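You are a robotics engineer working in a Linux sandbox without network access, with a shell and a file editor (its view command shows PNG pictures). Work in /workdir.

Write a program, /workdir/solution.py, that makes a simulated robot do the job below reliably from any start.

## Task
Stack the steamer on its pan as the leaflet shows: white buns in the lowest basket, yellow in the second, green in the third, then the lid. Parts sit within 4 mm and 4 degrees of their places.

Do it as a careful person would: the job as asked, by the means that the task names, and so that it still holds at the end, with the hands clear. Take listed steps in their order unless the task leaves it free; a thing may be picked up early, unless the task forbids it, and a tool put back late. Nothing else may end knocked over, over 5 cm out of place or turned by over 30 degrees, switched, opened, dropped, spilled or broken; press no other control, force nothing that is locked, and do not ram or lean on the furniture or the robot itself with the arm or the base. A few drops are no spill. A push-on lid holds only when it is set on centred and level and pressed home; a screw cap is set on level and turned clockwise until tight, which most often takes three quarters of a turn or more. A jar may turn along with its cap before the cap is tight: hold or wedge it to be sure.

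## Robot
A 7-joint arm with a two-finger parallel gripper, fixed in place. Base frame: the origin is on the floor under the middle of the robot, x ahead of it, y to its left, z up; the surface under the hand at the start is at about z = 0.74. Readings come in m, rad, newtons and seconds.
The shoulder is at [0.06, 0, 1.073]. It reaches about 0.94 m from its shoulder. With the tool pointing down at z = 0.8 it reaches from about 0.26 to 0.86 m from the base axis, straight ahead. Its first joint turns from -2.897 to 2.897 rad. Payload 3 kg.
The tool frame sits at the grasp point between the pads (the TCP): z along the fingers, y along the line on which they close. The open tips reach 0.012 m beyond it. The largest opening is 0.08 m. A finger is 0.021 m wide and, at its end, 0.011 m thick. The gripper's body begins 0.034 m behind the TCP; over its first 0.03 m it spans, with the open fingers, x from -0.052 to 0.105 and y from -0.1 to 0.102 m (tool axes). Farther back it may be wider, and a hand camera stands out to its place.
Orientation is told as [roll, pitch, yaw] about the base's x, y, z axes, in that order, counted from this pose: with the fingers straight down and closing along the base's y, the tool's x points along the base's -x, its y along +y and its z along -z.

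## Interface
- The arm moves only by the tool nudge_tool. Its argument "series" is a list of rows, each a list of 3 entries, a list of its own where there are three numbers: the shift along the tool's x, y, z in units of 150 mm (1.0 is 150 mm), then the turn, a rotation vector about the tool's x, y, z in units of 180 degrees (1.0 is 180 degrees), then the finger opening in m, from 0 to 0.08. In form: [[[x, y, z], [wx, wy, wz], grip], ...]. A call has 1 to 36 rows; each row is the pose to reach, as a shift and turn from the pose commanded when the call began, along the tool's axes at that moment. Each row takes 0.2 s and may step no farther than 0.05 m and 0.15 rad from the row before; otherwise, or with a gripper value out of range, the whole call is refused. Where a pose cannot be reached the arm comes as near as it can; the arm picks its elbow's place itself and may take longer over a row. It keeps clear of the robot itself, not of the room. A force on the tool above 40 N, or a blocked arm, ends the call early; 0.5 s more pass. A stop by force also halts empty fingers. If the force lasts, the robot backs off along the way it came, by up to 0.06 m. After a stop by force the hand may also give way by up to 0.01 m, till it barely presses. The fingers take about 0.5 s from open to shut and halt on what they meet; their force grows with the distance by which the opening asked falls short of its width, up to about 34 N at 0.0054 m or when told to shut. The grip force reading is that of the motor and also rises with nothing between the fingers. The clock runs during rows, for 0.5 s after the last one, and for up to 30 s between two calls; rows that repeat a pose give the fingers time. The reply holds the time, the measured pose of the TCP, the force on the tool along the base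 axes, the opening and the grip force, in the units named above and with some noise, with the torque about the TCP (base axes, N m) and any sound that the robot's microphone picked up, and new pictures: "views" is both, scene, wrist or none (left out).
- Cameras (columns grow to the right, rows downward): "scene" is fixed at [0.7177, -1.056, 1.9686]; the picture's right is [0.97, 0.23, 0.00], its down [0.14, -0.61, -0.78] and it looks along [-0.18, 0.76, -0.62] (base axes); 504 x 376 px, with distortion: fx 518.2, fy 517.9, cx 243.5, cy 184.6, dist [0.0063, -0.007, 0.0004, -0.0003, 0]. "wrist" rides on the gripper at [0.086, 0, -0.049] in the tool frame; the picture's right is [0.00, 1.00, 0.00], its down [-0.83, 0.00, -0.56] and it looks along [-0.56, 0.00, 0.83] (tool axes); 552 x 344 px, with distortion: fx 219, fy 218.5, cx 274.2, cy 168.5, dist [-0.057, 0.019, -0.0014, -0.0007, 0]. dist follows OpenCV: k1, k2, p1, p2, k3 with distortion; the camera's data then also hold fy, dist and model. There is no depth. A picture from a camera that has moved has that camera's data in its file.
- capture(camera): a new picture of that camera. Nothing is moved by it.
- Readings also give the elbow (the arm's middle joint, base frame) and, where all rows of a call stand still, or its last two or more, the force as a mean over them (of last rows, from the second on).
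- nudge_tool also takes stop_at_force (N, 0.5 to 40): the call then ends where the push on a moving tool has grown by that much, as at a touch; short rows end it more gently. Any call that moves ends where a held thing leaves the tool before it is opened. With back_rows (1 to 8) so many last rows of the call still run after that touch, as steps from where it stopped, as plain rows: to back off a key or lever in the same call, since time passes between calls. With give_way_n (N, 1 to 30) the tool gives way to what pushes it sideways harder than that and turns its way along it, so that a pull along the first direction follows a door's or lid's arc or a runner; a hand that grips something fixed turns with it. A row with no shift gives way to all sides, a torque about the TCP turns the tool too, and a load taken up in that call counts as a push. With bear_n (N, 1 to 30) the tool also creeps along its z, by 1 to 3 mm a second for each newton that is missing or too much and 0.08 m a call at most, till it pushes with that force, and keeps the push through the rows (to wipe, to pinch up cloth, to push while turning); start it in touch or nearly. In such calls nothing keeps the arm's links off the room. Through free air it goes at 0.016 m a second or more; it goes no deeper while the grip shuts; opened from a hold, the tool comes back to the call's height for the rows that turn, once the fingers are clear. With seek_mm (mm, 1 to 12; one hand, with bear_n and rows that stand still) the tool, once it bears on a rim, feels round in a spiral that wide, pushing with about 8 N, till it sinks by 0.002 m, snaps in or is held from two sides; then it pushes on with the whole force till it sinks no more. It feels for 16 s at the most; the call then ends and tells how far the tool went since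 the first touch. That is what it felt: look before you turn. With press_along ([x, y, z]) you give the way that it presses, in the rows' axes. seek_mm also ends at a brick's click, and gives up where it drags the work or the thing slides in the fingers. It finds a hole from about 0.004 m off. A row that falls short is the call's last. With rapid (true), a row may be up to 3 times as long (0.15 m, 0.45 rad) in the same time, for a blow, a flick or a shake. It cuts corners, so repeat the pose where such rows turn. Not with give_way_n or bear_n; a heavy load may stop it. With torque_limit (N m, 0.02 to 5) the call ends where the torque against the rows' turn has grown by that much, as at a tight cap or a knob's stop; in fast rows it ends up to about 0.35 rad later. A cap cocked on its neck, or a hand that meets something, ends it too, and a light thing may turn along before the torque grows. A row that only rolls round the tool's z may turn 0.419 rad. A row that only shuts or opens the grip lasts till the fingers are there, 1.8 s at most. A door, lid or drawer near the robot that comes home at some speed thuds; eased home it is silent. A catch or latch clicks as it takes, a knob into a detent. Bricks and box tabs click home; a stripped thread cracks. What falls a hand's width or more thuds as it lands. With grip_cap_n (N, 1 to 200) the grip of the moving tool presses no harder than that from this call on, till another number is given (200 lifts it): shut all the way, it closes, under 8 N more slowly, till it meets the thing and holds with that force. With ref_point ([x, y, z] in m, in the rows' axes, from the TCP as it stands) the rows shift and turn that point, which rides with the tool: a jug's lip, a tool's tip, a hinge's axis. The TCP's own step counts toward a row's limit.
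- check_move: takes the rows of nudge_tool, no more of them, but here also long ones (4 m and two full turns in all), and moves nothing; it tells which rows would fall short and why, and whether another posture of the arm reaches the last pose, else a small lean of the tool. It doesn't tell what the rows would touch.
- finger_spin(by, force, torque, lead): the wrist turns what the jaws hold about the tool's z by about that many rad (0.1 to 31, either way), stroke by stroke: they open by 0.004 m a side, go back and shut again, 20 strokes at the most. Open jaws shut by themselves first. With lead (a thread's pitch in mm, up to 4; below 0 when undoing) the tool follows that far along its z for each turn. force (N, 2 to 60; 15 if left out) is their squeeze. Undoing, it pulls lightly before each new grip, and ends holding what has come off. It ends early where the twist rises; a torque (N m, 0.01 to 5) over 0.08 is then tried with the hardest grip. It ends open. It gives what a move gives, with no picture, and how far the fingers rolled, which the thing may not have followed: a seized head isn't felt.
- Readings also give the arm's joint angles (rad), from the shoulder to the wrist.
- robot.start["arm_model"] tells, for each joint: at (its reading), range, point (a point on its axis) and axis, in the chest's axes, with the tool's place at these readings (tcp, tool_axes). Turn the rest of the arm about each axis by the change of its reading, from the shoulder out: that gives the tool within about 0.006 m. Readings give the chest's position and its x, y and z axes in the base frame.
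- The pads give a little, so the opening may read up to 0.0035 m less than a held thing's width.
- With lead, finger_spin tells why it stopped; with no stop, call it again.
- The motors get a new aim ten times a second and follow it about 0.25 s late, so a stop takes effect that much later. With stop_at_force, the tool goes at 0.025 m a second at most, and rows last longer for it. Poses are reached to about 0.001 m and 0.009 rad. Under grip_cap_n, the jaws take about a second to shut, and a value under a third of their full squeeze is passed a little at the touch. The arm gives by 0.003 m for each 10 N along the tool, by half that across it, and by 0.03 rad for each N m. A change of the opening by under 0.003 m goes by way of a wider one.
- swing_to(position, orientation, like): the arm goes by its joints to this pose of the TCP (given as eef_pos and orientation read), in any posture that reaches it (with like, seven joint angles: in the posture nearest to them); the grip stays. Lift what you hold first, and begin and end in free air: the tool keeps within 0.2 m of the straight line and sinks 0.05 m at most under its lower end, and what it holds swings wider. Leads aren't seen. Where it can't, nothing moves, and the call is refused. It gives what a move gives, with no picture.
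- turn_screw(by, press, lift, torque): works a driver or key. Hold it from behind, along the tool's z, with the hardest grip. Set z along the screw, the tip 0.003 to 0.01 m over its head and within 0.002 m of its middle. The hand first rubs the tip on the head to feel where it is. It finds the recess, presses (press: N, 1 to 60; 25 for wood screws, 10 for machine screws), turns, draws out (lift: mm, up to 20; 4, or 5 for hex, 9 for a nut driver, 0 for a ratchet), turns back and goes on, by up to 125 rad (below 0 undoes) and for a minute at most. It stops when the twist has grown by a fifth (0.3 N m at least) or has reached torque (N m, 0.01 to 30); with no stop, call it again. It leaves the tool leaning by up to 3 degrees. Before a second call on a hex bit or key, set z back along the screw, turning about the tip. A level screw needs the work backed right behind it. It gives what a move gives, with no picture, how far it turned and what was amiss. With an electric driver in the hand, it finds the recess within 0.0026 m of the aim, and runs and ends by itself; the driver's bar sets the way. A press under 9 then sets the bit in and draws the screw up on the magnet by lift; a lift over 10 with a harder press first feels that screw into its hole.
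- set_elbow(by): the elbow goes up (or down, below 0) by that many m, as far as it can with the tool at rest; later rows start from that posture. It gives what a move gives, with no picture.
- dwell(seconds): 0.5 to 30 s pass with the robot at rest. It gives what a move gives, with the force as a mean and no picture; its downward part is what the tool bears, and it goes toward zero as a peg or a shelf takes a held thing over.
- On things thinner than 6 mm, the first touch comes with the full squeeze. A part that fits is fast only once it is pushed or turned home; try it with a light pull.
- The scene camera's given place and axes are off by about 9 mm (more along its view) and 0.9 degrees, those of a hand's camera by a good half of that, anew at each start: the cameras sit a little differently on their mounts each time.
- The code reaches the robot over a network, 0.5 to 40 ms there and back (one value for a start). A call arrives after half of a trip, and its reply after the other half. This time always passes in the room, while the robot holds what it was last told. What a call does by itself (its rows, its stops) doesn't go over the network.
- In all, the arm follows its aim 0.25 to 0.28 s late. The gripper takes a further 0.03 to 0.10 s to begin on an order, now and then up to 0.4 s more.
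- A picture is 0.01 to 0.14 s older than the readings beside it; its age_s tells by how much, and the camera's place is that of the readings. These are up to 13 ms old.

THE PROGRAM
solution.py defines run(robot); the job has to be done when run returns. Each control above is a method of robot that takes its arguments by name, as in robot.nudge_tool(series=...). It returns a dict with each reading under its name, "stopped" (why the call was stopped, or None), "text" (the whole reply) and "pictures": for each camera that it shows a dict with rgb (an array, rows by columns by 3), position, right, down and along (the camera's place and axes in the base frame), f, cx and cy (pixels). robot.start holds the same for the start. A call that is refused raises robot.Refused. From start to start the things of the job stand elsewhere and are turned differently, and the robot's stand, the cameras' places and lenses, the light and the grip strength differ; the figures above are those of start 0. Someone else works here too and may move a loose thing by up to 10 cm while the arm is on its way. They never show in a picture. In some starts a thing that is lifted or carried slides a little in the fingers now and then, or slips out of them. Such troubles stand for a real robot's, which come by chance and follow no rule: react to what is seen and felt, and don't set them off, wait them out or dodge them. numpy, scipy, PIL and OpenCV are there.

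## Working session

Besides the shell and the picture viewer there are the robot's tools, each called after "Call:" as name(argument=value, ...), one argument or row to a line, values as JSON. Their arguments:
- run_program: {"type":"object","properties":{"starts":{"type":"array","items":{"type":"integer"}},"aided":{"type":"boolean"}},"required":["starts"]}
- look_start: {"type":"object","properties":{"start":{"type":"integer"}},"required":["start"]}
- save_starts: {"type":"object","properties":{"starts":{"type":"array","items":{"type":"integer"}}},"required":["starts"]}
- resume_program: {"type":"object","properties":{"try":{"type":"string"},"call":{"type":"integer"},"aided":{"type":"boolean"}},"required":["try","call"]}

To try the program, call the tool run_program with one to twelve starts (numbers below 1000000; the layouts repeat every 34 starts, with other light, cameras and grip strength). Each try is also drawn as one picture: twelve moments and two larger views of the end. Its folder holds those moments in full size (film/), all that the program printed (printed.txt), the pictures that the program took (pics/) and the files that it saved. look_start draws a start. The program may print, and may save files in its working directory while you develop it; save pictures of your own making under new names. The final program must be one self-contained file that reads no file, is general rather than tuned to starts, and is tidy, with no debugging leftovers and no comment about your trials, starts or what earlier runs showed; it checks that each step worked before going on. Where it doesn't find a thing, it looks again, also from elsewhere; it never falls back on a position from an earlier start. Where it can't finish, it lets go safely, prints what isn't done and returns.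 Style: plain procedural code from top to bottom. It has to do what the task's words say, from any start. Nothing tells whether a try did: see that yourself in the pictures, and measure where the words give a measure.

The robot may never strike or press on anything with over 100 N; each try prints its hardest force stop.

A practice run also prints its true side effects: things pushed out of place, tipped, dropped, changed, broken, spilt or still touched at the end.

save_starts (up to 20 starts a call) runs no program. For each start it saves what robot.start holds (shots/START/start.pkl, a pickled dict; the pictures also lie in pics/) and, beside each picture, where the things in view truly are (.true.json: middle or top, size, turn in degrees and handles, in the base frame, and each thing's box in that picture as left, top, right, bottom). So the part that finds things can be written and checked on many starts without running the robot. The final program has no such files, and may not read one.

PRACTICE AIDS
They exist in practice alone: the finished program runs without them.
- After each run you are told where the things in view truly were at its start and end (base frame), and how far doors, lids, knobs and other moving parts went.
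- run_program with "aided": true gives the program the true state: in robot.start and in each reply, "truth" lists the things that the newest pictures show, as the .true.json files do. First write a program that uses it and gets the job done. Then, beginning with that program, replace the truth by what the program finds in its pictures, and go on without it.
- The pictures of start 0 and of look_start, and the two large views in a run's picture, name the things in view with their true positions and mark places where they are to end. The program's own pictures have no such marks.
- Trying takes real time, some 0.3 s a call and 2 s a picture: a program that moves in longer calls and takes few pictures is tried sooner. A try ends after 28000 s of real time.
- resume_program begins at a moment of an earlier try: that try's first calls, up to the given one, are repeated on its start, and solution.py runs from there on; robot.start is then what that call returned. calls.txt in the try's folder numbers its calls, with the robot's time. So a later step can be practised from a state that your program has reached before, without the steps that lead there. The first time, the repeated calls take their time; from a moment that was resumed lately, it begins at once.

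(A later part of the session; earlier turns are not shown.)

```bash
cd /workdir && cat src/c_measure.py
```

```text
# ---------------------------------------------------------------- measuring from close by

def moved_by(place, axes, change):
    """A pose after a shift and a turn (six numbers, base axes)."""
    return place + change[:3], turn(change[3:]) @ axes


def find_holes(view, place, axes):
    """Pixels of the dark holes in a liner that lies about at this basket pose."""
    step = 0.0005
    grid = plane_grid(place + LINER_H * axes[:, 2], 0.085, step, axes)
    light, yellow, free = flatten(view, grid, "light", "yellow", "free")
    paper = blur(light - 0.5 * yellow, 2.8)
    dark = blur(paper, 6.5) - paper
    holes = []
    for row, column in peaks(dark * ndimage.minimum_filter(free, 17), 0.03, 13):
        around = np.array([column, row]) + circle(0.006 / step, 0, 16)[:, :2]
        if around.min() < 0 or around.max() > len(grid) - 1:
            continue
        ring = sample(paper, around)
        if ring.min() - paper[row, column] < max(0.06, 0.8 * np.ptp(ring)) or sample(yellow, around).mean() > 0.4:
            continue
        point = grid[row, column].copy()
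        for axis, (a, b, c) in enumerate((dark[row, column - 1:column + 2], dark[row - 1:row + 2, column])):
            point += axes[:, axis] * step * (a - c) / (2 * (a - 2 * b + c))
        holes.append(point)
    return project(view, np.array(holes).reshape(-1, 3))


def on_liner(view, pixels, place, axes):
    """Where the pixels' rays meet the liner, in the basket's own x and y."""
    eye, camera_axes = camera(view)
    flat = cv2.undistortPointsIter(pixels.reshape(-1, 1, 2), view["lens"], view["dist"], None, None, (3, 20, 1e-8))
    rays = np.c_[flat.reshape(-1, 2), np.ones(len(pixels))] @ camera_axes.T @ axes
    start = (eye - place) @ axes
    return (start + rays * (LINER_H - start[2]) / rays[:, 2:])[:, :2]


def pair_holes(view, pixels, place, axes, within):
    """The liner's holes that were seen, and their pixels."""
    gaps = np.linalg.norm(on_liner(view, pixels, place, axes)[:, None] - LINER_HOLES[:, :2], axis=2)
    close = gaps.min(axis=1) < within
    return LINER_HOLES[gaps.argmin(axis=1)[close]], pixels[close]


def fit_liner(view, pixels, place, axes):
    """Refine a basket's pose on the holes seen: (holes that fit, place, axes)."""
    for within in (0.005, 0.003, 0.0015):
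        holes, seen = pair_holes(view, pixels, place, axes, within)
        if len(holes) < 7:
            return 0, place, axes

        def errors(change):
            p, R = moved_by(place, axes, change)
            return np.r_[(project(view, p + holes @ R.T) - seen).ravel(), change[3:]]

        change = least_squares(errors, np.zeros(6), loss="soft_l1", f_scale=0.5, x_scale=0.01, max_nfev=25).x
        place, axes = moved_by(place, axes, change)
    return len(pair_holes(view, pixels, place, axes, 0.0006)[0]), place, axes


def measure_basket(view, guesses, least=14):
    """A basket's full pose from its liner, starting from the nearest of some guessed poses."""
    shifts = np.array(list(itertools.product(np.arange(-4, 5) * 0.003, repeat=2)))
    best = (0, None, None)
    for place, axes in guesses:
        pixels = find_holes(view, place, axes)
        if len(pixels) < least:
            continue
        points = on_liner(view, pixels, place, axes)[None] - shifts[:, None]
        tries = []
        for yaw in np.radians(np.arange(-30, 30, 5)):
            gaps = np.linalg.norm(points[:, :, None] - (LINER_HOLES @ turn_z(yaw).T)[:, :2], axis=3).min(axis=2)
            score = np.exp(-0.5 * (gaps / 0.0025) ** 2).sum(axis=1)
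            tries += [(score[i], yaw, i) for i in np.argsort(-score)[:2]]
        for _, yaw, i in sorted(tries, reverse=True)[:4]:
            fit = fit_liner(view, pixels, place + axes[:, :2] @ shifts[i], axes @ turn_z(yaw))
            best = max(best, fit, key=lambda result: result[0])
        if best[0] >= max(least, 0.8 * len(pixels)):
            break
    if best[0] < least:
        return None
    count, place, axes = fit_liner(view, find_holes(view, *best[1:]), *best[1:])
    return (place, axes) if count >= least else None


def read_stitches(view, place, axes):
    """The liner repeats every 60 degrees; pick the turn that puts the collar's triple stitches on the axes."""
    eye = camera(view)[0]
    across = STITCH_PITCH / 2 * np.arange(-3, 4) + np.radians(np.arange(-1.5, 1.6, 0.5))[:, None]
    darkness = np.zeros(3)
    for sixth, quarter in itertools.product(range(3), range(4)):
        angle = sixth * np.pi / 3 + quarter * np.pi / 2
        collar = RIM_R * heading(angle + across)[:, :, None] + np.linspace(0.039, 0.047, 7)[:, None] * UP
        points = place + collar @ axes.T
        pixels = project(view, points)
        if unit(eye - points[3, 3, 3]) @ axes @ heading(angle) > 0.2 and sample(view["free"], pixels).min() > 0.5:
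            light = sample(view["light"], pixels).mean(axis=2)
            lines = (light[:, :-1:2] + light[:, 2::2]) / 2 - light[:, 1::2]
            darkness[sixth] = max(darkness[sixth], lines.min(axis=1).max())
    return axes @ turn_z(darkness.argmax() * np.pi / 3) if darkness.max() > 0.06 else None


def edges_in(view, tint, signed=True):
    """The picture's edges: how fast a tint fades along the columns and rows, and whether the sign counts."""
    bright = ndimage.maximum_filter(view["rgb"].mean(axis=2), 9) + 6
    rows, columns = np.gradient(blur(view["rgb"] @ np.float32(TINTS[tint]), 0.7))
    free = ndimage.minimum_filter(view["free"], 3)
    return -columns * free / bright, -rows * free / bright, signed


def edge_strength(edges, pixels, normals):
    strength = sample(edges[0], pixels) * normals[..., 0] + sample(edges[1], pixels) * normals[..., 1]
    return strength if edges[2] else np.abs(strength)


def outline(view, shapes, place, axes):
    """The points of some shapes that lie on their outlines in the picture, and the normals there."""
    normals = circle(1, 0)[:, :2]
    points = [shape[(project(view, place + shape @ axes.T) @ normals.T).argmax(axis=0)] for shape in shapes]
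    return np.concatenate(points), np.tile(normals, (len(shapes), 1))


def outline_score(view, edges, shapes, places, axes):
    """How well the outlines lie on edges at each of the places, up to 1."""
    points, normals = outline(view, shapes, places.mean(axis=0), axes)
    pixels = project(view, places[:, None] + points @ axes.T)
    return np.tanh(edge_strength(edges, pixels, normals) / 0.04).mean(axis=1)


def fit_outline(view, edges, shapes, place, axes, freedoms=np.eye(6)[:2]):
    """Refine a pose on the edges nearby: (place, axes, share of the outline that fits).

    Each freedom is a shift and a turn, six numbers.
    """
    share = 0.0
    for half in (10, 7):
        offsets = np.arange(-half, half + 1) / 4
        points, normals = outline(view, shapes, place, axes)
        pixels = project(view, place + points @ axes.T)
        beside = np.array([-1.5, 0, 1.5])[:, None, None, None] * (normals[:, None, ::-1] * [1, -1])
        across = pixels[:, None] + offsets[:, None] * normals[:, None]
        strength = edge_strength(edges, across + beside, normals[:, None]).mean(axis=0)
        top = strength.argmax(axis=1)
        free = sample(view["free"], across).min(axis=1) > 0.99
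        clear = free & (top > 0) & (top < 2 * half) & (strength.max(axis=1) > 0.008)
        if clear.sum() < 12:
            return place, axes, 0.0
        aim = ((pixels * normals).sum(axis=1) + offsets[top])[clear]

        def errors(amounts):
            p, R = moved_by(place, axes, amounts @ freedoms)
            misses = (project(view, p + points[clear] @ R.T) * normals[clear]).sum(axis=1) - aim
            return np.r_[misses, amounts @ freedoms * [100, 100, 100, 5, 5, 5]]

        fit = least_squares(errors, np.zeros(len(freedoms)), loss="cauchy", f_scale=0.8, x_scale=0.01, max_nfev=25)
        place, axes = moved_by(place, axes, fit.x @ freedoms)
        share = np.sum(np.abs(fit.fun[:-6]) < 1.2) / free.sum()
    return place, axes, share


def find_outline(view, edges, shapes, place, axes, reach, freedoms=np.eye(6)[:2]):
    """Search along the first two freedoms, then fit along all."""
    places = patch(place, reach, freedoms[:2, :3].T)
    return fit_outline(view, edges, shapes, places[outline_score(view, edges, shapes, places, axes).argmax()], axes, freedoms)


def pleat_score(view, places):
    """How clearly the pleats of an upright bun show at each of the places, up to about 0.6."""
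    radii = np.arange(0.007, 0.0211, 0.002)
    heights = np.interp(radii, *BUN_PROFILE[:3:-1].T)
    points = np.array([circle(r, h, 4 * PLEATS) @ turn_z(PLEAT_TWIST * r).T for r, h in zip(radii, heights)])
    facing = (unit(points - BUN_WAIST * UP) * unit(camera(view)[0] - places.mean(axis=0) - points)).sum(axis=-1) > 0.25
    pixels = project(view, places[:, None, None] + points)
    light = sample(view["light"], pixels)
    ripple = np.tanh((light - (np.roll(light, 2, -1) + np.roll(light, -2, -1)) / 2) / 0.04)
    ripple *= facing * (sample(view["free"], pixels) > 0.5)
    in_step = np.abs((ripple * 1j ** np.arange(4 * PLEATS)).sum(axis=(1, 2)))
    return in_step / np.sqrt(facing.sum() * ((ripple ** 2).sum(axis=(1, 2)) + 0.02 * facing.sum()))


def bun_surface():
    return np.concatenate([circle(radius, height) for radius, height in BUN_PROFILE])


def middle_of(bun):
    return bun["p"] + BUN_WAIST * bun["R"][:, 2]


def is_toppled(thing):
    return thing["kind"] in COLOURS and tilt_of(thing["R"]) > 0.5


def resting(spots, axes):
    """The places of a bun with these axes that rests with its middle over the spots."""
    return spots - ((bun_surface() - BUN_WAIST * UP) @ axes[2]).min() * UP - BUN_WAIST * axes[:, 2]


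def on_paper(spots):
    return spots[0, 2] > world["table"] + 2 * TRAY_FLOOR


def fit_bun(view, colour, spots, turns):
    """The bun that fits best over one of the spots, at one of the turns: (bun, share of its outline that fits)."""
    faint = colour == "white" and (on_paper(spots) or tilt_of(turns[-1]) > 0)
    edges, shapes, tries = edges_in(view, colour, signed=not faint), [bun_surface()], []
    for axes in turns:
        places = resting(spots, axes)
        score = outline_score(view, edges, shapes, places, axes)
        if faint and tilt_of(axes) == 0:
            score += pleat_score(view, places)
        tries.append((score.max(), places[score.argmax()], axes))
    fits = [fit_outline(view, edges, shapes, place, axes) for _, place, axes in sorted(tries, key=lambda t: -t[0])[:6]]
    place, axes, share = max(fits, key=lambda fit: fit[2])
    bun = {"kind": colour, "p": place, "R": axes}
    return bun, share if bun_colour(view, project(view, middle_of(bun) + circle(0.011, 0, 16))) == colour else 0.0


def measure_bun(view, colour, spots, likely=np.eye(3)):
    """A bun that lies over one of the spots, upright or toppled, or None."""
    bun, share = fit_bun(view, colour, spots, [likely])
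    pleats = pleat_score(view, patch(bun["p"], 0.002)).max() if not is_toppled(bun) else 0
    view_log.append((round(float(share), 2), round(float(pleats), 2)))
    if share > 0.85 or (share > 0.3 and pleats > 0.27):
        return bun
    found = bun if share > 0.6 else None
    for tilts, least in ((BUN_RESTS, 0.58), (BUN_LEANS, 0.65)):
        turns = [axes for tilt in tilts for axes in all_turns(24 if tilt < 3 else 1, turn([0, tilt, 0]))]
        other, other_share = fit_bun(view, colour, spots, [np.eye(3)] + turns)
        view_log[-1] += (round(float(other_share), 2), round(np.degrees(tilt_of(other["R"]))), round(np.degrees(np.arctan2(other["R"][1, 2], other["R"][0, 2]))))
        if other_share > max(share + 0.1, least + 0.14 * on_paper(spots)):
            found, share = other, other_share
        if found and share > 0.75:
            break
    return found


def buns_in(view, basket, colour):
    """The buns that lie in a basket. No hole of the liner shows where one lies."""
    holes = pair_holes(view, find_holes(view, basket["p"], basket["R"]), basket["p"], basket["R"], 0.0015)[1]
    spots = patch(basket["p"] + LINER_H * UP, 0.05)
    middles = project(view, spots + BUN_H / 2 * UP)
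    size = 0.015 * view["lens"][0, 0] / np.linalg.norm(spots - camera(view)[0], axis=1)
    covered = np.linalg.norm(middles[:, None] - holes, axis=2).min(axis=1, initial=np.inf) > size
    spots = spots[covered & (np.linalg.norm((spots - basket["p"])[:, :2], axis=1) < 0.05)]
    buns = []
    while len(buns) < 3 and len(spots) and (bun := measure_bun(view, colour, spots)):
        buns.append(bun)
        spots = spots[np.linalg.norm((spots - middle_of(bun))[:, :2], axis=1) > 0.04]
    return buns


def measure_pan(view, place, reach):
    """The pan's place from its rim, or None."""
    rims = [circle(RIM_R, PAN_H, 144), circle(0.0775, PAN_H, 144)]
    place, _, share = find_outline(view, edges_in(view, "white", signed=False), rims, place, np.eye(3), reach)
    log("pan", place, share)
    return place if share > 0.4 else None


def read_handles(view, place):
    """The pan's axes, with x along its handles and away from the robot."""
    bar = np.array([[HANDLE_R, y, HANDLE_H] for y in np.linspace(-0.016, 0.016, 7)])
    legs = np.array([[x, side * 0.025, HANDLE_H] for x in (0.092, 0.094, 0.096) for side in (-1, 1)])
    points = np.r_[bar, legs]
    across = np.r_[np.tile([0.007, 0, 0], (len(bar), 1)), np.tile([0, 0.007, 0], (len(legs), 1))]
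    yaws = np.radians(np.arange(0, 360, 0.5))
    turns = Rotation.from_rotvec(yaws[:, None] * UP).as_matrix().transpose(0, 2, 1)
    light = [sample(view["light"], project(view, place + (points + k * across) @ turns)) for k in (-1, 0, 1)]
    darkness = np.clip(np.minimum(light[0], light[2]) - light[1], -0.3, 1).mean(axis=1)
    darkness = ndimage.gaussian_filter1d(darkness[:360] + darkness[360:], 2, mode="wrap")
    yaw = yaws[darkness.argmax()]
    log("handles", np.degrees(yaw), darkness.max())
    return turn_z(yaw if heading(yaw) @ place > 0 else yaw + np.pi) if darkness.max() > 0.15 else None


def measure_lid(view, place, axes, reach, freedoms=np.eye(6)[:2]):
    """The lid's pose from its outline, turned as its weave runs, or None."""
    shape = [np.r_[circle(LID_R, 0), circle(LID_R, LID_H)]]
    place, axes, share = find_outline(view, edges_in(view, "yellow"), shape, place, axes, reach, freedoms)
    log("lid", place, np.degrees(tilt_of(axes)), share)
    return (place, read_weave(view, place, axes)) if share > 0.45 else None


def read_weave(view, place, axes):
    """The lid's axes, turned by up to 45 degrees so that they run along its weave."""
    step = 0.0005
    grid = plane_grid(place + LID_H * axes[:, 2], 0.065, step, axes)
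    light, free = flatten(view, grid, "light", "free")
    local = (grid - place) @ axes
    radius = np.hypot(local[..., 0], local[..., 1])
    woven = (radius > 0.028) & (radius < 0.062) & (ndimage.minimum_filter(free, 9) > 0.5)
    detail = np.clip(blur(light, 1) - blur(light, 5), -0.08, 0.08)[woven]

    def stripes(angle):
        bins = np.round(local[woven] @ heading(angle) / (2 * step)).astype(int) + 80
        return np.sum(np.bincount(bins, detail) ** 2 / (np.bincount(bins) + 20))

    yaws = np.radians(np.arange(-44.75, 45, 0.5))
    return axes @ turn_z(max(yaws, key=lambda yaw: stripes(yaw) + stripes(yaw + np.pi / 2)))
```

```bash
cd /workdir && cat src/d_move.py src/e_survey.py
```

```text
# ---------------------------------------------------------------- the arm and what it could touch

def angle_about(axis, start, end):
    return np.arctan2((np.cross(start, end) * axis).sum(-1), (start * end).sum(-1))


def posture(places, axes):
    """Joint angles with the elbow up, and the span from shoulder to wrist, for arrays of tool poses."""
    upper, lower = np.hypot(UPPER_ARM, ELBOW_KINK), np.hypot(FOREARM, ELBOW_KINK)
    fingers = axes[..., 2]
    flange = places - WRIST_BACK * fingers - arm["shoulder"]
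    guide = unit(flange * [1, 1, 0])
    for _ in range(6):
        aside = unit((guide * fingers).sum(-1, keepdims=True) * fingers - guide)
        wrist = flange + WRIST_ASIDE * aside
        span, outward = np.linalg.norm(wrist, axis=-1), unit(wrist * [1, 1, 0])
        at_wrist = np.arccos(np.clip((span ** 2 + lower ** 2 - upper ** 2) / (2 * span * lower), -1, 1))
        slope = np.arcsin(wrist[:, 2] / span) - at_wrist - np.arctan(ELBOW_KINK / FOREARM)
        guide = unit(outward * np.maximum(np.cos(slope), 0.25)[:, None] + UP * np.sin(slope)[:, None])
    forearm = outward * np.cos(slope)[:, None] + UP * np.sin(slope)[:, None]
    at_shoulder = np.arccos(np.clip((span ** 2 + upper ** 2 - lower ** 2) / (2 * span * upper), -1, 1))
    forward = np.arccos(wrist[:, 2] / span) - at_shoulder - np.arctan(ELBOW_KINK / UPPER_ARM)
    hinge = np.cross(fingers, aside)
    joints = np.c_[np.arctan2(wrist[:, 1], wrist[:, 0]), forward, np.zeros(len(places)), np.pi / 2 - slope - forward,
                   angle_about(forearm, np.cross(UP, outward), hinge), angle_about(hinge, forearm, fingers),
                   wrap(angle_about(fingers, aside, axes[..., 0]) + np.pi / 4) - np.pi / 4]
    return joints, span


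def from_mast(joints):
    """The gap between the forearm and the mast."""
    return (np.linalg.norm(limbs_at(joints)[2][..., :2] - MAST, axis=2) - FOREARM_BALLS[:, 3]).min(axis=1) - MAST_R


def reachable(joints, span):
    in_range = (joints > JOINTS_MIN) & (joints < JOINTS_MAX)
    return (span > SPAN_MIN) & (span < SPAN_MAX) & in_range.all(axis=1) & (from_mast(joints) > 0)


def avoid(joints):
    """Remember a posture that ended badly."""
    arm["failed"] = arm["failed"][-7:] + [joints]


def unease(joints):
    """A cost for postures near the mast, and for those like the ones that ended badly."""
    likeness = [np.maximum(1 - np.abs(joints - failed).max(axis=1) / 0.5, 0) for failed in arm["failed"]]
    return 30 * np.maximum(0.04 - from_mast(joints), 0) + 2.5 * sum(likeness)


def limbs_at(joints):
    """The tool's places and axes, and the middles of the forearm's balls, at these joint angles."""
    upper = Rotation.from_euler("ZYZ", joints[:, :3]).as_matrix()
    bent = upper @ Rotation.from_euler("Y", joints[:, 3:4]).as_matrix()
    wrist = arm["shoulder"] + upper @ [ELBOW_KINK, 0, UPPER_ARM] + bent @ [-ELBOW_KINK, 0, FOREARM]
    forearm = bent @ Rotation.from_euler("Z", joints[:, 4:5]).as_matrix()
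    hand = forearm @ Rotation.from_euler("Y", joints[:, 5:6]).as_matrix()
    return (wrist + hand @ [-WRIST_ASIDE, 0, WRIST_BACK], hand @ Rotation.from_euler("Z", joints[:, 6:]).as_matrix(),
            wrist[:, None] + FOREARM_BALLS[:, :3] @ forearm.transpose(0, 2, 1))


def finger_points(openings):
    """Points on the tips and outer faces of the fingers at each opening, in the tool's axes."""
    profile = [(0, 0.012), (0.006, 0.012), (0.0117, 0.012), (0.0117, 0.004), (0.017, -0.004)]
    profile += [(0.022, z) for z in (-0.004, -0.014, -0.024)]
    return np.array([(x, side * (opening / 2 + y), z) for opening in openings for side in (-1, 1)
                     for y, z in profile for x in np.array([-1, 0, 1]) * (0.0095 if z > 0 else 0.0105)])


def load_balls():
    """Balls in the tool's axes that cover what the hand holds."""
    held = arm["held"]
    if held is None:
        return np.zeros((0, 4))
    if held["kind"] in COLOURS:
        points, radius = circle(0.012, 0.0125, 6), 0.0125
    else:
        points, radius = np.r_[circle(0.07, 0.01, 16), circle(0.04, 0.01, 8), circle(0.072, 0.03, 16)], 0.01
    return np.c_[held["p"] + points @ held["R"].T, np.full(len(points), radius)]


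def rings_of(thing):
    """A thing as upright rings: (x, y, inner radius, outer radius, top)."""
    x, y, z = thing["p"]
    if is_toppled(thing):
        return [(*middle_of(thing)[:2], -1, BUN_R, middle_of(thing)[2] + BUN_R)]
    if thing["kind"] in COLOURS:
        return [(x, y, -1, BUN_R, z + 0.022), (x, y, -1, 0.018, z + BUN_H)]
    if thing["kind"] == "lid":
        return [(x, y, -1, LID_R, z + LID_H), (x, y, -1, KNOB_R, z + KNOB_H)]
    if thing["kind"] == "basket":
        return [(x, y, -1, 0.075, z + LINER_H), (x, y, 0.068, RIM_R, z + BASKET_SEAT),
                (x, y, 0.0765, RIM_R, z + BASKET_H)]
    if "R" not in thing:
        return [(x, y, -1, HANDLE_R + 0.006, z + PAN_H)]
    handles = [thing["p"] + side * 0.085 * thing["R"][:, 0] for side in (-1, 1)]
    return [(x, y, -1, RIM_R, z + PAN_H)] + [(h[0], h[1], -1, 0.033, z + HANDLE_H + 0.005) for h in handles]


def without(things, *left_out):
    return [thing for thing in things if not any(thing is other for other in left_out)]


def obstacles(*left_out, levels=0):
    """Rings for all things but those left out; levels raises the stack to that many baskets."""
    things = without(world["loose"] + world["stack"] + world["laid"], *left_out)
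    rings = [ring for thing in things for ring in rings_of(thing)]
    if world["pan"]:
        rings += rings_of(world["pan"])
        if levels > len(world["stack"]):
            x, y, z = world["pan"]["p"]
            rings.append((x, y, -1, RIM_R, z + PAN_H + levels * BASKET_SEAT))
    return np.array(rings).reshape(-1, 5)


def outside(a, b):
    """Distance from a corner, given the distances from its two faces."""
    return np.where((a > 0) & (b > 0), np.hypot(a, b), np.maximum(a, b))


def gap_to(points, rings, within=0.12):
    """Distance of points from the rings, the tray and the leaflet; far rings are left out."""
    flat = points.reshape(-1, 3)
    low, high = flat.min(axis=0), flat.max(axis=0)
    off = np.linalg.norm(rings[:, :2] - np.clip(rings[:, :2], low[:2], high[:2]), axis=1)
    rings = rings[(off < rings[:, 3] + within) & (low[2] < rings[:, 4] + within)]
    radius = np.hypot(points[..., 0, None] - rings[:, 0], points[..., 1, None] - rings[:, 1])
    gap = outside(np.maximum(rings[:, 2] - radius, radius - rings[:, 3]), points[..., 2, None] - rings[:, 4])
    gap = gap.min(axis=-1, initial=within)
    if world["tray"]:
        local = (points - world["tray"]["p"]) @ world["tray"]["R"]
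        beyond = np.abs(local[..., :2]).max(-1) - TRAY_HALF
        gap = np.minimum(gap, outside(np.abs(beyond + 0.004) - 0.006, local[..., 2] - TRAY_H))
        gap = np.minimum(gap, outside(beyond, local[..., 2] - TRAY_FLOOR))
    if world["leaflet"]:
        x, y, z = np.moveaxis((points - world["leaflet"]["p"]) @ world["leaflet"]["R"], -1, 0)
        in_front = outside(z * np.sin(LEAFLET_LEAN) - x * np.cos(LEAFLET_LEAN), z - LEAFLET_H)
        gap = np.minimum(gap, outside(in_front, np.abs(y) - LEAFLET_HALF) - 0.004)
    return gap


def clearance(places, axes, joints, openings, rings, loaded=False):
    """The least gap round the fingers, hand and forearm at each pose."""
    balls = np.r_[HAND_BALLS, load_balls()] if loaded else HAND_BALLS
    fingers, corners, middles = (places[:, None] + points @ axes.transpose(0, 2, 1)
                                 for points in (finger_points(openings), HAND_CORNERS, balls[:, :3]))
    lowest = np.c_[corners[..., 2], middles[:, :len(HAND_BALLS), 2] - HAND_BALLS[:, 3]]
    return np.c_[gap_to(fingers, rings, within=0.03),
                 gap_to(corners, rings * [1, 1, 0, 1, 1] - [0, 0, 1, 0, 0], within=0.03),
                 gap_to(middles, rings, within=0.09) - balls[:, 3],
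                 gap_to(limbs_at(joints)[2], rings) - FOREARM_BALLS[:, 3],
                 lowest - world["table"]].min(axis=1)


def pull_in_reach(place, axes, margin=0.015):
    """The place, shifted towards or away from the shoulder until the arm reaches it with ease."""
    outward = unit((place - arm["shoulder"]) * [1, 1, 0])
    for _ in range(3):
        span = posture(place[None], axes[None])[1][0]
        place = place + outward * (np.clip(span, SPAN_MIN + margin, SPAN_MAX - margin) - span)
    return place


# ---------------------------------------------------------------- moving

def take_reading(reply):
    arm["t"] = reply["t"]  # dev
    arm["p"] = np.array(reply["eef_pos"], float)
    arm["R"] = Rotation.from_euler("xyz", reply["orientation"]).as_matrix() @ TOOL_DOWN
    arm["width"], arm["joints"] = reply["grip_width"], np.array(reply["joint angles"], float)


def command(control, aim, **arguments):
    """Carry out a move to the aimed pose and check that nothing fell. Returns why it stopped early, or None."""
    reply = control(**arguments)
    take_reading(reply)
    held, stopped = arm["held"], reply["stopped"]
    arm["aim"] = (arm["p"], arm["R"]) if stopped or np.linalg.norm(aim[0] - arm["p"]) > 0.005 else aim
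    if stopped: log("stopped", stopped[:90], arm["p"], reply["contact_force"], arguments.get("stop_at_force"))
    if not stopped and np.linalg.norm(aim[0] - arm["p"]) > 0.003: log("SHORT", arm["p"] - aim[0], reply["text"][:200])
    if held and (arm["width"] < 0.5 * held["width"] or "left the tool" in (stopped or "")):
        arm["held"] = None
        raise Trouble(f"the {name_of(held['kind'])} slipped out")
    return stopped


def photo():
    """A hand camera picture, taken once the arm has come to rest."""
    command(arm["robot"].dwell, arm["aim"], seconds=0.5)
    picture = arm["robot"].capture(camera="wrist")["pictures"]["wrist"]
    if "gains" not in world:
        world["gains"] = white_balance(picture)
    view = make_view(picture, arm["p"], arm["width"])
    arm["R"] = view["tool"]
    return view


def name_of(kind):
    return f"{kind} bun" if kind in COLOURS else kind


def glide(place, axes, step=0.025, force=None):
    """Move a short way in a straight line; with force, stop at a touch. Returns why it stopped, or None."""
    start, start_axes = arm["aim"]
    shift, spin = (place - start) @ start_axes, Rotation.from_matrix(start_axes.T @ axes).as_rotvec()
    count = min(int(max(np.linalg.norm(shift) / step, np.linalg.norm(spin) / 0.1)) + 1, 35)
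    rows = [[(share * shift / 0.15).tolist(), (share * spin / np.pi).tolist(), arm["grip"]]
            for share in np.r_[np.arange(1, count + 1) / count, 1]]
    return command(arm["robot"].nudge_tool, (place, axes), series=rows, **({"stop_at_force": force} if force else {}))


def creep(place, axes, step, force):
    """A guarded move; a second, slow try tells a touch from a jolt. True if something is in the way."""
    return bool(glide(place, axes, step, force) and glide(place, axes, 0.001, force))


def set_grip(opening, cap=None):
    arm["grip"] = float(opening)
    rows = [[[0, 0, 0], [0, 0, 0], arm["grip"]]] * 3
    command(arm["robot"].nudge_tool, arm["aim"], series=rows, **({"grip_cap_n": cap} if cap else {}))


def raised(place, axes, height, radii):
    """The place lifted to a height, its distance from the shoulder kept within the radii and within reach."""
    radius = np.clip(apart(place, arm["shoulder"]), *radii)
    return pull_in_reach(arm["shoulder"] * [1, 1, 0] + radius * heading(azimuth_of(place)) + height * UP, axes, 0.002)


def spare_room(corners):
    """By how much a way through these postures is wider than it has to be; near its ends less will do."""
    joints = np.concatenate([np.linspace(a, b, int(np.abs(b - a).max() / 0.04) + 2) for a, b in zip(corners, corners[1:])])
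    places, axes, _ = limbs_at(joints)
    gaps = clearance(places, axes, joints, [arm["width"]], obstacles(), loaded=True)
    needed = np.full(len(gaps), 0.025)
    for end in (0, -1):
        needed = np.minimum(needed, gaps[end] - 0.002 + 0.15 * np.linalg.norm(places - places[end], axis=1))
    mast = from_mast(joints)
    return min((gaps - needed).min(), 3 * (mast.min() - min(mast[0] - 0.002, mast[-1] - 0.002, 0.005)))


def plan_path(place, axes):
    """The lowest clear way to a pose, as postures to swing through: up, across and down again."""
    goal = posture(place[None], axes[None])[0][0]
    lowest = max(arm["p"][2], place[2])
    best = (spare_room([arm["joints"], goal]), [goal])
    for height in np.arange(lowest, max(lowest + 0.01, world["table"] + 0.46), 0.04):
        for radii in ((0, 1), (0.42, 0.68), (0.5, 0.55)):
            if best[0] >= 0:
                return best[1]
            poses = [(raised(p, R, height, limits), R) for p, R, limits in
                     ((arm["p"], arm["R"], (0, 1)), (arm["p"], arm["R"], radii), (place, axes, radii), (place, axes, (0, 1)))]
            joints, span = posture(*map(np.array, zip(*poses)))
            joints[1:3, 0] = np.minimum(joints[1:3, 0], CLEAR_OF_MAST)
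            corners = [*joints[reachable(joints, span)], goal]
            best = max(best, (spare_room([arm["joints"]] + corners), corners), key=lambda option: option[0])
    log("path", best[0], arm["p"], place)
    if best[0] < -0.015:
        raise Trouble("there is no clear way")
    return best[1]


def swing(place, axes, joints):
    orientation = Rotation.from_matrix(axes @ TOOL_DOWN).as_euler("xyz")
    try:
        stopped = command(arm["robot"].swing_to, (place, axes), position=place.tolist(),
                          orientation=orientation.tolist(), like=joints.tolist())
    except arm["robot"].Refused as refusal:
        log("REFUSED", refusal, joints)
        stopped = "refused"
    if stopped:
        avoid(joints)
        raise Trouble("the arm was held up")


def travel(place, axes):
    """Go to a pose in free air and arrive with the elbow up."""
    corners = plan_path(place, axes)
    stops, last = [], arm["joints"]
    for corner in corners:
        if np.abs(corner - last).max() > 0.03:
            stops += list(np.linspace(last, corner, int(np.abs(corner - last)[:6].max()) + 2)[1:])
            last = corner
    for joints in stops[:-1]:
        places, poses, _ = limbs_at(joints[None])
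        swing(places[0], poses[0], joints)
    swing(place, axes, corners[-1])


def roll_needed(joints):
    """How far the wrist has to roll from where it is."""
    return np.abs(joints[:, 6] - arm["joints"][6])


def look_at(point, distance, leans, roll=None):
    """Picture of a point from the easiest free direction. The view is 25 degrees off the tool's axis."""
    axes = np.array([tool_axes(yaw, lean) for lean in leans for yaw in np.radians(np.arange(0, 360, 10))])
    sight = axes @ unit(CAMERA_ALONG + [0.19, 0, 0])
    eyes = point - distance * sight
    places = eyes - axes @ CAMERA_AT
    joints, span = posture(places, axes)
    clear = clearance(places, axes, joints, [OPEN], obstacles(), loaded=True) > 0.02
    cost = np.repeat(np.arange(len(leans)), 36) * 1.5 + 15 * np.maximum(0.3 - span, 0) + unease(joints)
    cost += roll_needed(joints) if roll is None else np.abs(joints[:, 6] + roll)
    cost += np.where(reachable(joints, span) & clear, 0, np.inf)
    if world["stack"] and apart(point, world["pan"]["p"]) > RIM_R:
        line = point - sight[:, None] * np.linspace(0.03, distance, 8)[:, None]
        top = world["stack"][-1]["p"]
        cost += 10 * (gap_to(line, np.array([[*top[:2], -1, RIM_R, top[2] + BASKET_H]])).min(axis=1) < 0)
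    if not np.isfinite(cost.min()):
        raise Trouble("there is no place to look from")
    travel(places[cost.argmin()], axes[cost.argmin()])
    return photo()


# ---------------------------------------------------------------- the survey

def view_from(azimuth, radius):
    """A picture from high above, with the stack masked."""
    axes = tool_axes(azimuth, 0.33)
    place = arm["shoulder"] * [1, 1, 0] + radius * heading(azimuth) + (world["table"] + 0.43) * UP
    travel(pull_in_reach(place, axes), axes)
    view = photo()
    if world["stack"]:
        outline = np.r_[world["pan"]["p"] + circle(RIM_R, 0), world["stack"][-1]["p"] + circle(RIM_R + 0.003, BASKET_H)]
        cv2.fillConvexPoly(view["free"], cv2.convexHull(np.round(project(view, outline)).astype(np.int32)), 0)
    return view


def sweep(offset):
    """Pictures of the whole work place, which lies round the pan."""
    if world["pan"] is None:
        first = azimuth_of(arm["p"])
        for azimuth in np.clip(first + offset + np.radians([0, -40, 40, -80, 80, -120, 120]), -2.2, 2.2):
            pans = [place for kind, place, score in spot_things(view_from(azimuth, 0.49), world["table"])
                    if kind == "pan" and score > 0.58]
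            if pans:
                world["pan"] = {"kind": "pan", "p": pans[0]}
                break
        else:
            raise Trouble("the pan is not in sight")
    middle = azimuth_of(world["pan"]["p"]) + offset
    return [view_from(middle + np.radians(angle), radius) for angle, radius in
            ((-36, 0.49), (0, 0.49), (36, 0.49), (45, 0.66), (15, 0.66), (-15, 0.66), (-45, 0.66))]


def gather(views, within):
    """Sightings that agree from view to view, the surest first."""
    sightings = [(score, kind, place, unit(camera(view)[0] - place)[2] ** 8)
                 for view in views for kind, place, score in spot_things(view, world["table"])]
    groups = []
    for score, kind, place, weight in sorted(sightings, key=lambda sighting: -sighting[0] * sighting[3]):
        reach = within if kind in COLOURS else 2 * within
        group = next((g for g in groups if g["kind"] == kind and apart(g["p"], place) < reach), None)
        if group is None:
            groups.append({"kind": kind, "p": place, "R": np.eye(3), "weight": weight, "scores": [score]})
        else:
            group["weight"] += weight
            group["p"] = group["p"] + (place - group["p"]) * weight / group["weight"]
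            group["scores"].append(score)
    for group in groups:
        group["score"] = sum(sorted(group["scores"])[-3:]) / 3
        group["doubts"] = sum(kind == group["kind"] and apart(place, group["p"]) < 0.02 for kind, place in world["missed"])
    return sorted(groups, key=lambda group: -group["score"] * 0.6 ** group["doubts"])


def support_at(place):
    """Height of what a bun at this place would rest on."""
    for thing in world["loose"] + world["stack"][-1:]:
        if thing["kind"] in ("basket", "lid") and apart(thing["p"], place) < 0.065:
            return thing["p"][2] + (LINER_H if thing["kind"] == "basket" else LID_H)
    tray = world["tray"]
    on_tray = tray and np.abs((place - tray["p"]) @ tray["R"]).max() < TRAY_HALF
    return world["table"] + (TRAY_FLOOR if on_tray else 0)


def still_needed(kind):
    return (1 if kind == "lid" else 3) - sum(thing["kind"] == kind for thing in world["stack"] + world["laid"])


def list_things(views, within=0.014):
    """Fill in the pan, tray, leaflet and the parts that are not yet stacked."""
    groups = gather(views, within)
    if not world["stack"]:
        pans = [group for group in groups if group["kind"] == "pan" and group["score"] > 0.3]
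        world["pan"] = {"kind": "pan", "p": pans[0]["p"]} if pans else None
        if not pans:
            raise Trouble("the pan is not in sight")
    world["tray"] = find_tray(views) or world["tray"]
    world["leaflet"] = find_leaflet(views) or world["leaflet"]
    measured = [thing for thing in world["loose"] if thing.get("measured")]
    world["loose"] = [thing for thing in world["loose"] if in_stack(thing)]
    for kind in KINDS:
        fitting = [group for group in groups if group["kind"] == kind and is_plausible(group)]
        world["loose"] += fitting[:max(still_needed(kind) - sum(thing["kind"] == kind for thing in world["loose"]), 0)]
    for thing in world["loose"]:
        if thing["kind"] in COLOURS and not in_stack(thing):
            thing["p"][2] = support_at(thing["p"])
        for before in measured:
            if before["kind"] == thing["kind"] and apart(before["p"], thing["p"]) < 0.008:
                thing.update(before)
    if world["mount"].any() and not world["area"]:
        world["area"] = [thing["p"][:2] for thing in world["loose"] if thing["score"] > 0.45]
    log_world(groups)


def is_plausible(thing):
    """Whether a sighting lies within reach and isn't a patch of something else."""
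    place, leaflet = thing["p"], world["leaflet"]
    if apart(place, arm["shoulder"]) > 0.98 or apart(place, world["pan"]["p"]) < RIM_R + 0.015 or thing["score"] < 0.15:
        return False
    if leaflet:
        behind, along, _ = (place - leaflet["p"]) @ leaflet["R"]
        if behind > -0.005 and abs(along) < LEAFLET_HALF + 0.3 * behind:
            return False
    if thing["kind"] in COLOURS and thing["score"] > 0.8:
        return True
    return all(apart(place, other["p"]) > (0.035 if other["kind"] in COLOURS else RIM_R) for other in world["loose"])


def guesses_round(place, axes=np.eye(3)):
    """Poses to start a search from, the likeliest first."""
    return [(place + shift, axes) for shift in np.r_[np.zeros((1, 3)), circle(0.022, 0, 6)]]


def calibrate():
    """Measure how the camera sits on the hand, and the table's height, from views of one liner."""
    basket = min(loose("basket"), key=lambda thing: abs(apart(thing["p"], arm["shoulder"]) - 0.52)
                 + max(0.45 - apart(thing["p"], MAST), 0))
    place, axes, looks = basket["p"], basket["R"], []
    for roll, lean, distance, aside in ((0, 0.4, 0.22, 0.12), (0, 0.4, 0.22, -0.12), (-1.3, 0.65, 0.17, 0),
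                                        (0, -0.1, 0.17, 0), (1.3, 0.1, 0.2, 0), (2.6, 0.4, 0.16, 0)):
        aim = place + LINER_H * UP + aside * heading(azimuth_of(place) + np.pi / 2)
        view = look_at(aim, distance, (lean, 0.3, 0.0), roll)
        pose = measure_basket(view, guesses_round(place, axes))
        if pose:
            looks.append((view, *pair_holes(view, find_holes(view, *pose), *pose, 0.001)))
            place, axes = np.r_[pose[0][:2], world["table"]], turn_z(yaw_of(pose[1]))

    def errors(x):
        misses = [project(view, x[6:9] + holes @ turn_z(x[9]).T, x[:6]) - seen for view, holes, seen in looks]
        return np.r_[np.concatenate(misses).ravel(), 30 * x[:6]]

    if len(looks) < 5:
        world["missed"].append(("basket", basket["p"]))
        raise Trouble("the basket is not where it was")
    fit = least_squares(errors, np.r_[np.zeros(6), place, yaw_of(axes)], loss="soft_l1", f_scale=0.3, x_scale=0.01)
    log("calibration", len(looks), fit.x, fit.fun.std())
    if fit.fun.std() > 0.25:
        raise Trouble("the views of the basket disagree")
    world["mount"], world["table"] = fit.x[:6], float(fit.x[8])


def loose(kind):
    things = [thing for thing in world["loose"] if thing["kind"] == kind]
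    if not things:
        raise Trouble(f"no {name_of(kind)} is in sight")
    return things


def survey(offset):
    views = sweep(offset)
    if not world["mount"].any():
        list_things(views, within=0.022)
        calibrate()
    list_things(views)
```

```bash
cd /workdir && sed -n 1,330p src/f_job.py
```

```text
# ---------------------------------------------------------------- close looks

def not_found(thing):
    thing["measured"] = False
    world["missed"].append((thing["kind"], thing["p"]))
    return Trouble(f"the {name_of(thing['kind'])} is not where it was")


def find_pan():
    pan = world["pan"]
    for roll, distance in ((None, 0.2), (1.5, 0.24)):
        view = look_at(pan["p"] + PAN_H * UP, distance, (0.42, 0.2, 0.0), roll)
        place = measure_pan(view, pan["p"], 0.014)
        axes = None if place is None else read_handles(view, place)
        if axes is not None:
            pan.update(p=place, R=axes)
            return
    raise not_found(pan)


def find_basket(basket):
    """Its liner gives the pose; a slanting look at its stitches tells which way it is turned. True if they showed."""
    for leans, roll in (((0.3, 0.1, -0.1), None), ((0.0, -0.2), 1.5)):
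        pose = measure_basket(look_at(basket["p"] + LINER_H * UP, 0.19, leans, roll), guesses_round(basket["p"]))
        if pose:
            break
    else:
        raise not_found(basket)
    basket.update(p=pose[0], R=pose[1])
    for roll in (None, 0.8, -0.8, 2.0, 0.0):
        axes = read_stitches(look_at(basket["p"] + 0.04 * UP, 0.25, (-0.48, -0.35, -0.2), roll), *pose)
        log("stitches", roll, axes is not None and np.degrees(yaw_of(axes)))
        if axes is not None:
            basket["R"] = axes
            return True
    return False


def find_lid(lid):
    for leans, roll in (((0.42, 0.2, 0.0), None), ((0.2, 0.0, -0.2), 1.5)):
        view = look_at(lid["p"] + LID_H * UP, 0.14, leans, roll)
        pose = measure_lid(view, lid["p"], np.eye(3), 0.016)
        if pose:
            lid.update(p=pose[0], R=pose[1])
            return
    raise not_found(lid)


def find_top_basket():
    """Measure the top basket, follow the stack if it has been shifted, and return the picture."""
    top = world["stack"][-1]
    for distance, roll in ((0.15, None), (0.2, 1.5), (0.26, 0.0)):
        view = look_at(top["p"] + LINER_H * UP, distance, (0.42, 0.2, 0.0), roll)
        pose = measure_basket(view, [(top["p"], top["R"])], least=8)
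        if pose is None:
            spotted = [(place, top["R"]) for kind, place, _ in spot_things(view, top["p"][2]) if kind == "basket"]
            pose = measure_basket(view, spotted, least=8)
        if pose and abs(pose[0][2] - top["p"][2]) < 0.015:
            break
    else:
        raise Trouble("the top basket is not in sight")
    if apart(pose[0], top["p"]) > 0.006:
        twist = turn_z(yaw_of(pose[1] @ top["R"].T))
        for thing in [world["pan"]] + world["stack"][:-1] + world["laid"]:
            thing["p"] = np.r_[pose[0][:2], top["p"][2]] + twist @ (thing["p"] - top["p"])
            thing["R"] = twist @ thing["R"]
    top.update(p=np.r_[pose[0][:2], top["p"][2]], R=turn_z(yaw_of(pose[1])))
    return view


def find_stray():
    """The basket or lid that has fallen on the stack, or None."""
    kind, seat, axes = next_kind(), next_seat(), basket_turns()[0]
    view = look_at(seat + LINER_H * UP, 0.2, (0.42, 0.2, 0.0))
    if kind == "basket":
        spotted = [(place, axes) for seen, place, _ in spot_things(view, seat[2]) if seen == kind]
        pose = measure_basket(view, spotted[:1] + guesses_round(seat, axes))
    else:
        pixels = project(view, plane_grid(seat + LID_H * UP, 0.04, 0.004))
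        covered = tan_share(sample(view["red"], pixels), sample(view["yellow"], pixels)).mean() > 0.5
        pose = covered and measure_lid(view, seat, axes, 0.04, np.eye(6)[:5])
    log("stray", pose and (pose[0] - seat, np.degrees(tilt_of(pose[1]))))
    if pose and pose[0][2] > seat[2] - 0.02 and apart(pose[0], seat) < RIM_R:
        return {"kind": kind, "p": pose[0], "R": pose[1]}
    return None


def stack_middle():
    """Halfway between the pan's axis and the top basket's, at that basket's height."""
    top = (world["stack"] or [world["pan"]])[-1]["p"]
    return np.r_[(top[:2] + world["pan"]["p"][:2]) / 2, top[2]]


def bun_places():
    return stack_middle() + circle(BUN_RING, LINER_H, 3) @ world["pan"]["R"].T


def in_stack(thing):
    return apart(thing["p"], world["pan"]["p"]) < RIM_R


def inspect_buns():
    """Note which buns lie right in the top basket; the others in it count as loose."""
    view = find_top_basket()
    colour = COLOURS[len(world["stack"]) - 1]
    world["laid"] = [bun for bun in world["laid"] if bun["kind"] != colour]
    world["loose"] = [thing for thing in world["loose"] if not in_stack(thing)]
    view_log.clear()
    for bun in buns_in(view, world["stack"][-1], colour):
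        miss = min(apart(bun["p"], goal) for goal in bun_places())
        log("inspect", colour, bun["p"], miss, view_log)
        world["laid" if miss < tolerance() + 0.0003 and not is_toppled(bun) else "loose"].append(bun)


def spots_under(bun, reach):
    middle = middle_of(bun)
    return patch(np.r_[middle[:2], support_at(middle)], reach)


def measure_again(thing, view):
    """Update a thing's pose from a picture taken on the way to it."""
    kind = thing["kind"]
    if kind == "basket":
        pose = measure_basket(view, [(thing["p"], thing["R"])], least=8)
    elif kind == "lid":
        pose = measure_lid(view, thing["p"], thing["R"], 0.012, np.eye(6)[:5 if in_stack(thing) else 2])
    else:
        bun = measure_bun(view, kind, spots_under(thing, 0.018), thing["R"])
        pose = bun and (bun["p"], bun["R"])
    if pose is None:
        raise not_found(thing)
    log("seen", kind, pose[0], "moved", pose[0] - thing["p"], view_log[-1:])
    thing.update(p=pose[0], R=pose[1], measured=True)


def measure_held():
    """Update where the held basket or lid sits in the fingers."""
    view, held = photo(), arm["held"]
    place, axes = arm["p"] + arm["R"] @ held["p"], arm["R"] @ held["R"]
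    x, y, z = arm["R"].T
    if held["kind"] == "basket":
        swung = [turn(angle * way) for angle, way in ((0, y), (0.15, y), (-0.15, y), (0.15, x), (-0.15, x))]
        pose = measure_basket(view, [(arm["p"] + swing @ (place - arm["p"]), swing @ axes) for swing in swung], least=10)
    else:
        none = np.zeros(3)
        pose = measure_lid(view, place, axes, 0.008, np.array([[*x, *none], [*z, *none], [*y, *none], [*none, *y]]))
    if pose:
        log("held", held["kind"], (pose[0] - place) @ arm["R"], np.degrees(Rotation.from_matrix(axes.T @ pose[1]).as_rotvec()))
        held.update(p=(pose[0] - arm["p"]) @ arm["R"], R=arm["R"].T @ pose[1])
    else: log("held not seen")  # dev


# ---------------------------------------------------------------- choosing how to hold things

def righting_grips(bun):
    """Like grips_for, for a toppled bun: best across its full width, and so that the hand can swing its top upwards."""
    tilt, yaws = tilt_of(bun["R"]), np.arange(36) * np.pi / 18
    sides = turn([0, -tilt, 0]) @ all_turns(36)
    grips = [(np.array([x, 0, z]), lean, extra) for x, z, extra in ((0, 0.007, 0), (-0.008, 0.011, 4), (0.008, 0.011, 4))
             for lean in np.arange(-0.6, 1.0, 0.1)]
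    upwards, askew = np.cos(yaws) if tilt < 3 else 1, np.abs(np.sin(tilt) * np.sin(yaws))
    return (np.concatenate([BUN_WAIST * UP - sides @ tool_axes(0, lean) @ middle for middle, lean, _ in grips]),
            np.concatenate([sides @ tool_axes(0, lean) for _, lean, _ in grips]),
            np.array([5 * (1 - lean * upwards) + 20 * askew + extra for _, lean, extra in grips]))


def grips_for(thing):
    """Ways to hold a thing, by grip and side: the tool's places and axes in its frame, and costs."""
    kind, sides = thing["kind"], all_turns(36)
    if kind == "basket":
        sides = all_turns(WALL_FACETS, turn_z(np.pi / WALL_FACETS))
        grips = [([0, side * WALL_R, 0.039], lean, 4 * lean) for side in (-1, 1) for lean in (0, 0.2)]
    elif kind == "lid":
        grips = [([0, 0, 0.039], lean, 4 * abs(lean)) for lean in (0, 0.12, 0.24, 0.36, -0.15)]
    else:
        grips = [(BUN_WAIST * UP - tool_axes(0, lean) @ [x, 0, z], lean, 2 * abs(lean) + extra)
                 for aside, z, extra in BUN_GRIPS for x in (-aside, aside)
                 for lean in (0, 0.1, 0.2, 0.3, 0.45, 0.6, 0.7, 0.8, 0.9, 1.0, -0.1, -0.2, -0.3, -0.4, -0.5, -0.57)]
        grips = [(offset, lean, cost) for offset, lean, cost in grips
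                 if offset[2] - 0.012 * np.cos(lean) - 0.0095 * abs(np.sin(lean)) > 0.003]
    return (np.concatenate([sides @ offset for offset, _, _ in grips]),
            np.concatenate([sides @ tool_axes(0, lean) for _, lean, _ in grips]),
            np.outer([cost for _, _, cost in grips], np.ones(len(sides))))


def openings_for(kind):
    """The opening to come in with, a narrower one for tight places, one to let go, and the width when held."""
    return {"basket": (0.036, 0.026, 0.026, 0.012), "lid": (0.05, 0.04, 0.04, 0.0285)}.get(kind, (0.066, 0.055, 0.052, 0.0465))


def cost_of(places, axes, openings, rings, least=0.0003):
    """How awkward it is to come down on each pose; infinite where less than the least gap is left."""
    joints, span = posture(places, axes)
    fits = reachable(joints, span) & reachable(*posture(places + 0.04 * UP, axes))
    gap = np.zeros(len(places))
    if fits.any():
        gap[fits] = np.clip(clearance(places[fits], axes[fits], joints[fits], openings, rings), 0, 0.015)
    strain = 0.1 * np.abs(joints[:, 6] + 0.8) + 0.15 * roll_needed(joints) + 10 * np.maximum(0.27 - span, 0)
    return np.where(gap > least, 0.007 / (gap + 0.001) + strain + unease(joints), np.inf)


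def choose_grip(thing, rings, goal=None):
    """The best (cost, place, axes, opening) to take a thing with, so that it can also reach its goal.

    A goal is a place, axes, and the number of turns at which the thing looks the same.
    """
    offsets, axes, base = righting_grips(thing) if is_toppled(thing) else grips_for(thing)
    wide, narrow, release, width = openings_for(thing["kind"])
    if goal and not is_toppled(thing):
        place, pose, count = goal
        putting = cost_of(place + offsets @ pose.T, pose @ axes, [release], rings, least=0.004)
        putting = putting.reshape(len(base), count, -1).min(axis=1)
        base = base + np.tile(np.where(np.isfinite(putting), np.minimum(2 * putting, 7), 11), count)
    places, poses = thing["p"] + offsets @ thing["R"].T, thing["R"] @ axes
    cost = base.ravel() + [cost_of(places, poses, [wide, width], rings), cost_of(places, poses, [narrow], rings) + 0.4]
    which, best = np.unravel_index(cost.argmin(), cost.shape)
    return cost.min(), offsets[best], axes[best], (wide, narrow)[which]


def held_at(places, turns):
    """The tool poses that bring the held thing to these places and axes."""
    axes = turns @ arm["held"]["R"].T
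    return places - axes @ arm["held"]["p"], axes


def choose_turn(places, turns):
    """Of some poses to set the held thing down in, the best one's cost and number."""
    cost = cost_of(*held_at(places, turns), openings_for(arm["held"]["kind"])[2:3], obstacles(), least=0.003)
    return cost.min(), cost.argmin()


def upright_at(place, opening, rings):
    """The best (cost, axes) for the tool to stand upright at a place."""
    axes = all_turns(36, TOOL_DOWN)
    cost = cost_of(np.tile(place, (36, 1)), axes, [opening], rings)
    return cost.min(), axes[cost.argmin()]


# ---------------------------------------------------------------- taking and putting

def rise(height, step=0.012):
    place, axes = arm["aim"]
    place = pull_in_reach(place + height * UP, axes, margin=0.001)
    if glide(place, axes, step) and glide(place, axes, step):
        raise Trouble("the hand was stopped")


def grip(thing, goal=None):
    """Look at a thing from just above it, come down and shut the fingers on it."""
    kind = thing["kind"]
    for attempt in range(4):
        cost, offset, axes, opening = choose_grip(thing, obstacles(thing), goal)
        if not np.isfinite(cost):
            raise Trouble(f"the fingers have no room round the {name_of(kind)}")
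        log("grip", kind, cost, offset, np.degrees(yaw_of(axes)), np.degrees(tilt_of(-axes)), opening)
        pose, before = thing["R"] @ axes, dict(thing)
        travel(pull_in_reach(thing["p"] + thing["R"] @ offset + 0.07 * UP, pose, margin=0.001), pose)
        measure_again(thing, photo())
        same_turn = np.abs(thing["R"] - before["R"]).max() < 0.1
        if same_turn and (attempt or cost < 2 or apart(before["p"], thing["p"]) < 0.002):
            break
    else:
        raise not_found(thing)
    place, pose = thing["p"] + thing["R"] @ offset, thing["R"] @ axes
    arm["grip"] = opening
    if creep(place + 0.04 * UP, pose, step=0.008, force=4) or creep(place, pose, step=0.005, force=4):
        avoid(arm["joints"])
        raise Trouble(f"the fingers met something on the way to the {name_of(kind)}")
    set_grip(0, cap=15 if kind in COLOURS else 200)
    log("closed", arm["width"], arm["p"] - place)
    if not (0.021 if is_toppled(thing) else 0.005) > openings_for(kind)[3] - arm["width"] > -0.005:
        avoid(arm["joints"])
        set_grip(opening)
        raise Trouble(f"the fingers missed the {name_of(kind)}")
    if kind in COLOURS:
        bun, share = fit_bun(photo(), kind, spots_under(thing, 0.006), [thing["R"]])
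        log("gripped", (bun["p"] - thing["p"]) @ arm["R"], share)
        thing["p"] = bun["p"] if share > 0.7 else thing["p"]
    pose = arm["R"].T @ thing["R"]
    between = (thing["p"] - arm["p"]) @ arm["R"]
    between[1] = -(offset @ axes)[1]
    arm["held"] = {"kind": kind, "p": between, "R": pose, "width": arm["width"], "toppled": is_toppled(thing)}


def release():
    """Open the fingers a little and draw them out upwards."""
    opening = openings_for(arm["held"]["kind"])[2]
    arm["held"] = None
    set_grip(opening)
    rise(0.024, step=0.003)
    rise(0.04)
    set_grip(OPEN)


def take(thing, goal=None):
    """Grip a loose thing and lift it."""
    grip(thing, goal)
    world.update(loose=without(world["loose"], thing), laid=without(world["laid"], thing))
    rise(0.02, step=0.004)
    rise(0.05)


def put(place, axes):
    """Lower the held thing to a pose until it rests, let go and rise. Returns the thing."""
    kind = arm["held"]["kind"]
    slack = 0.01 if kind in COLOURS else 0.004
    for _ in range(2):
        tool, pose = held_at(place, axes)
        travel(pull_in_reach(tool + 0.065 * UP, pose, margin=0.001), pose)
        if kind not in COLOURS:
            measure_held()
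        tool, pose = held_at(place, axes)
        if not any(creep(tool + height * UP, pose, step, force=3)
                   for height, step in ((0.045, 0.005), (0.013, 0.004), (0.003, 0.002))):
            if not glide(tool - 0.007 * UP, pose, step=0.001, force=2):
                raise Trouble(f"there is nothing under the {name_of(kind)}")
        log("touch", arm["p"] - tool)
        if arm["p"][2] < tool[2] + slack:
            release()
            return {"kind": kind, "p": place, "R": axes}
        avoid(arm["joints"])
        rise(0.05)
    raise Trouble(f"the {name_of(kind)} does not go down")


def free_spots(radius):
    """Free places on the table, between those where parts have stood, the handiest first."""
    spots = np.array([[*(a + share * (b - a)), world["table"]] for share in (0, 0.25, 0.5, 0.75, 1)
                      for a, b in itertools.combinations(world["area"], 2)]).reshape(-1, 3)
```

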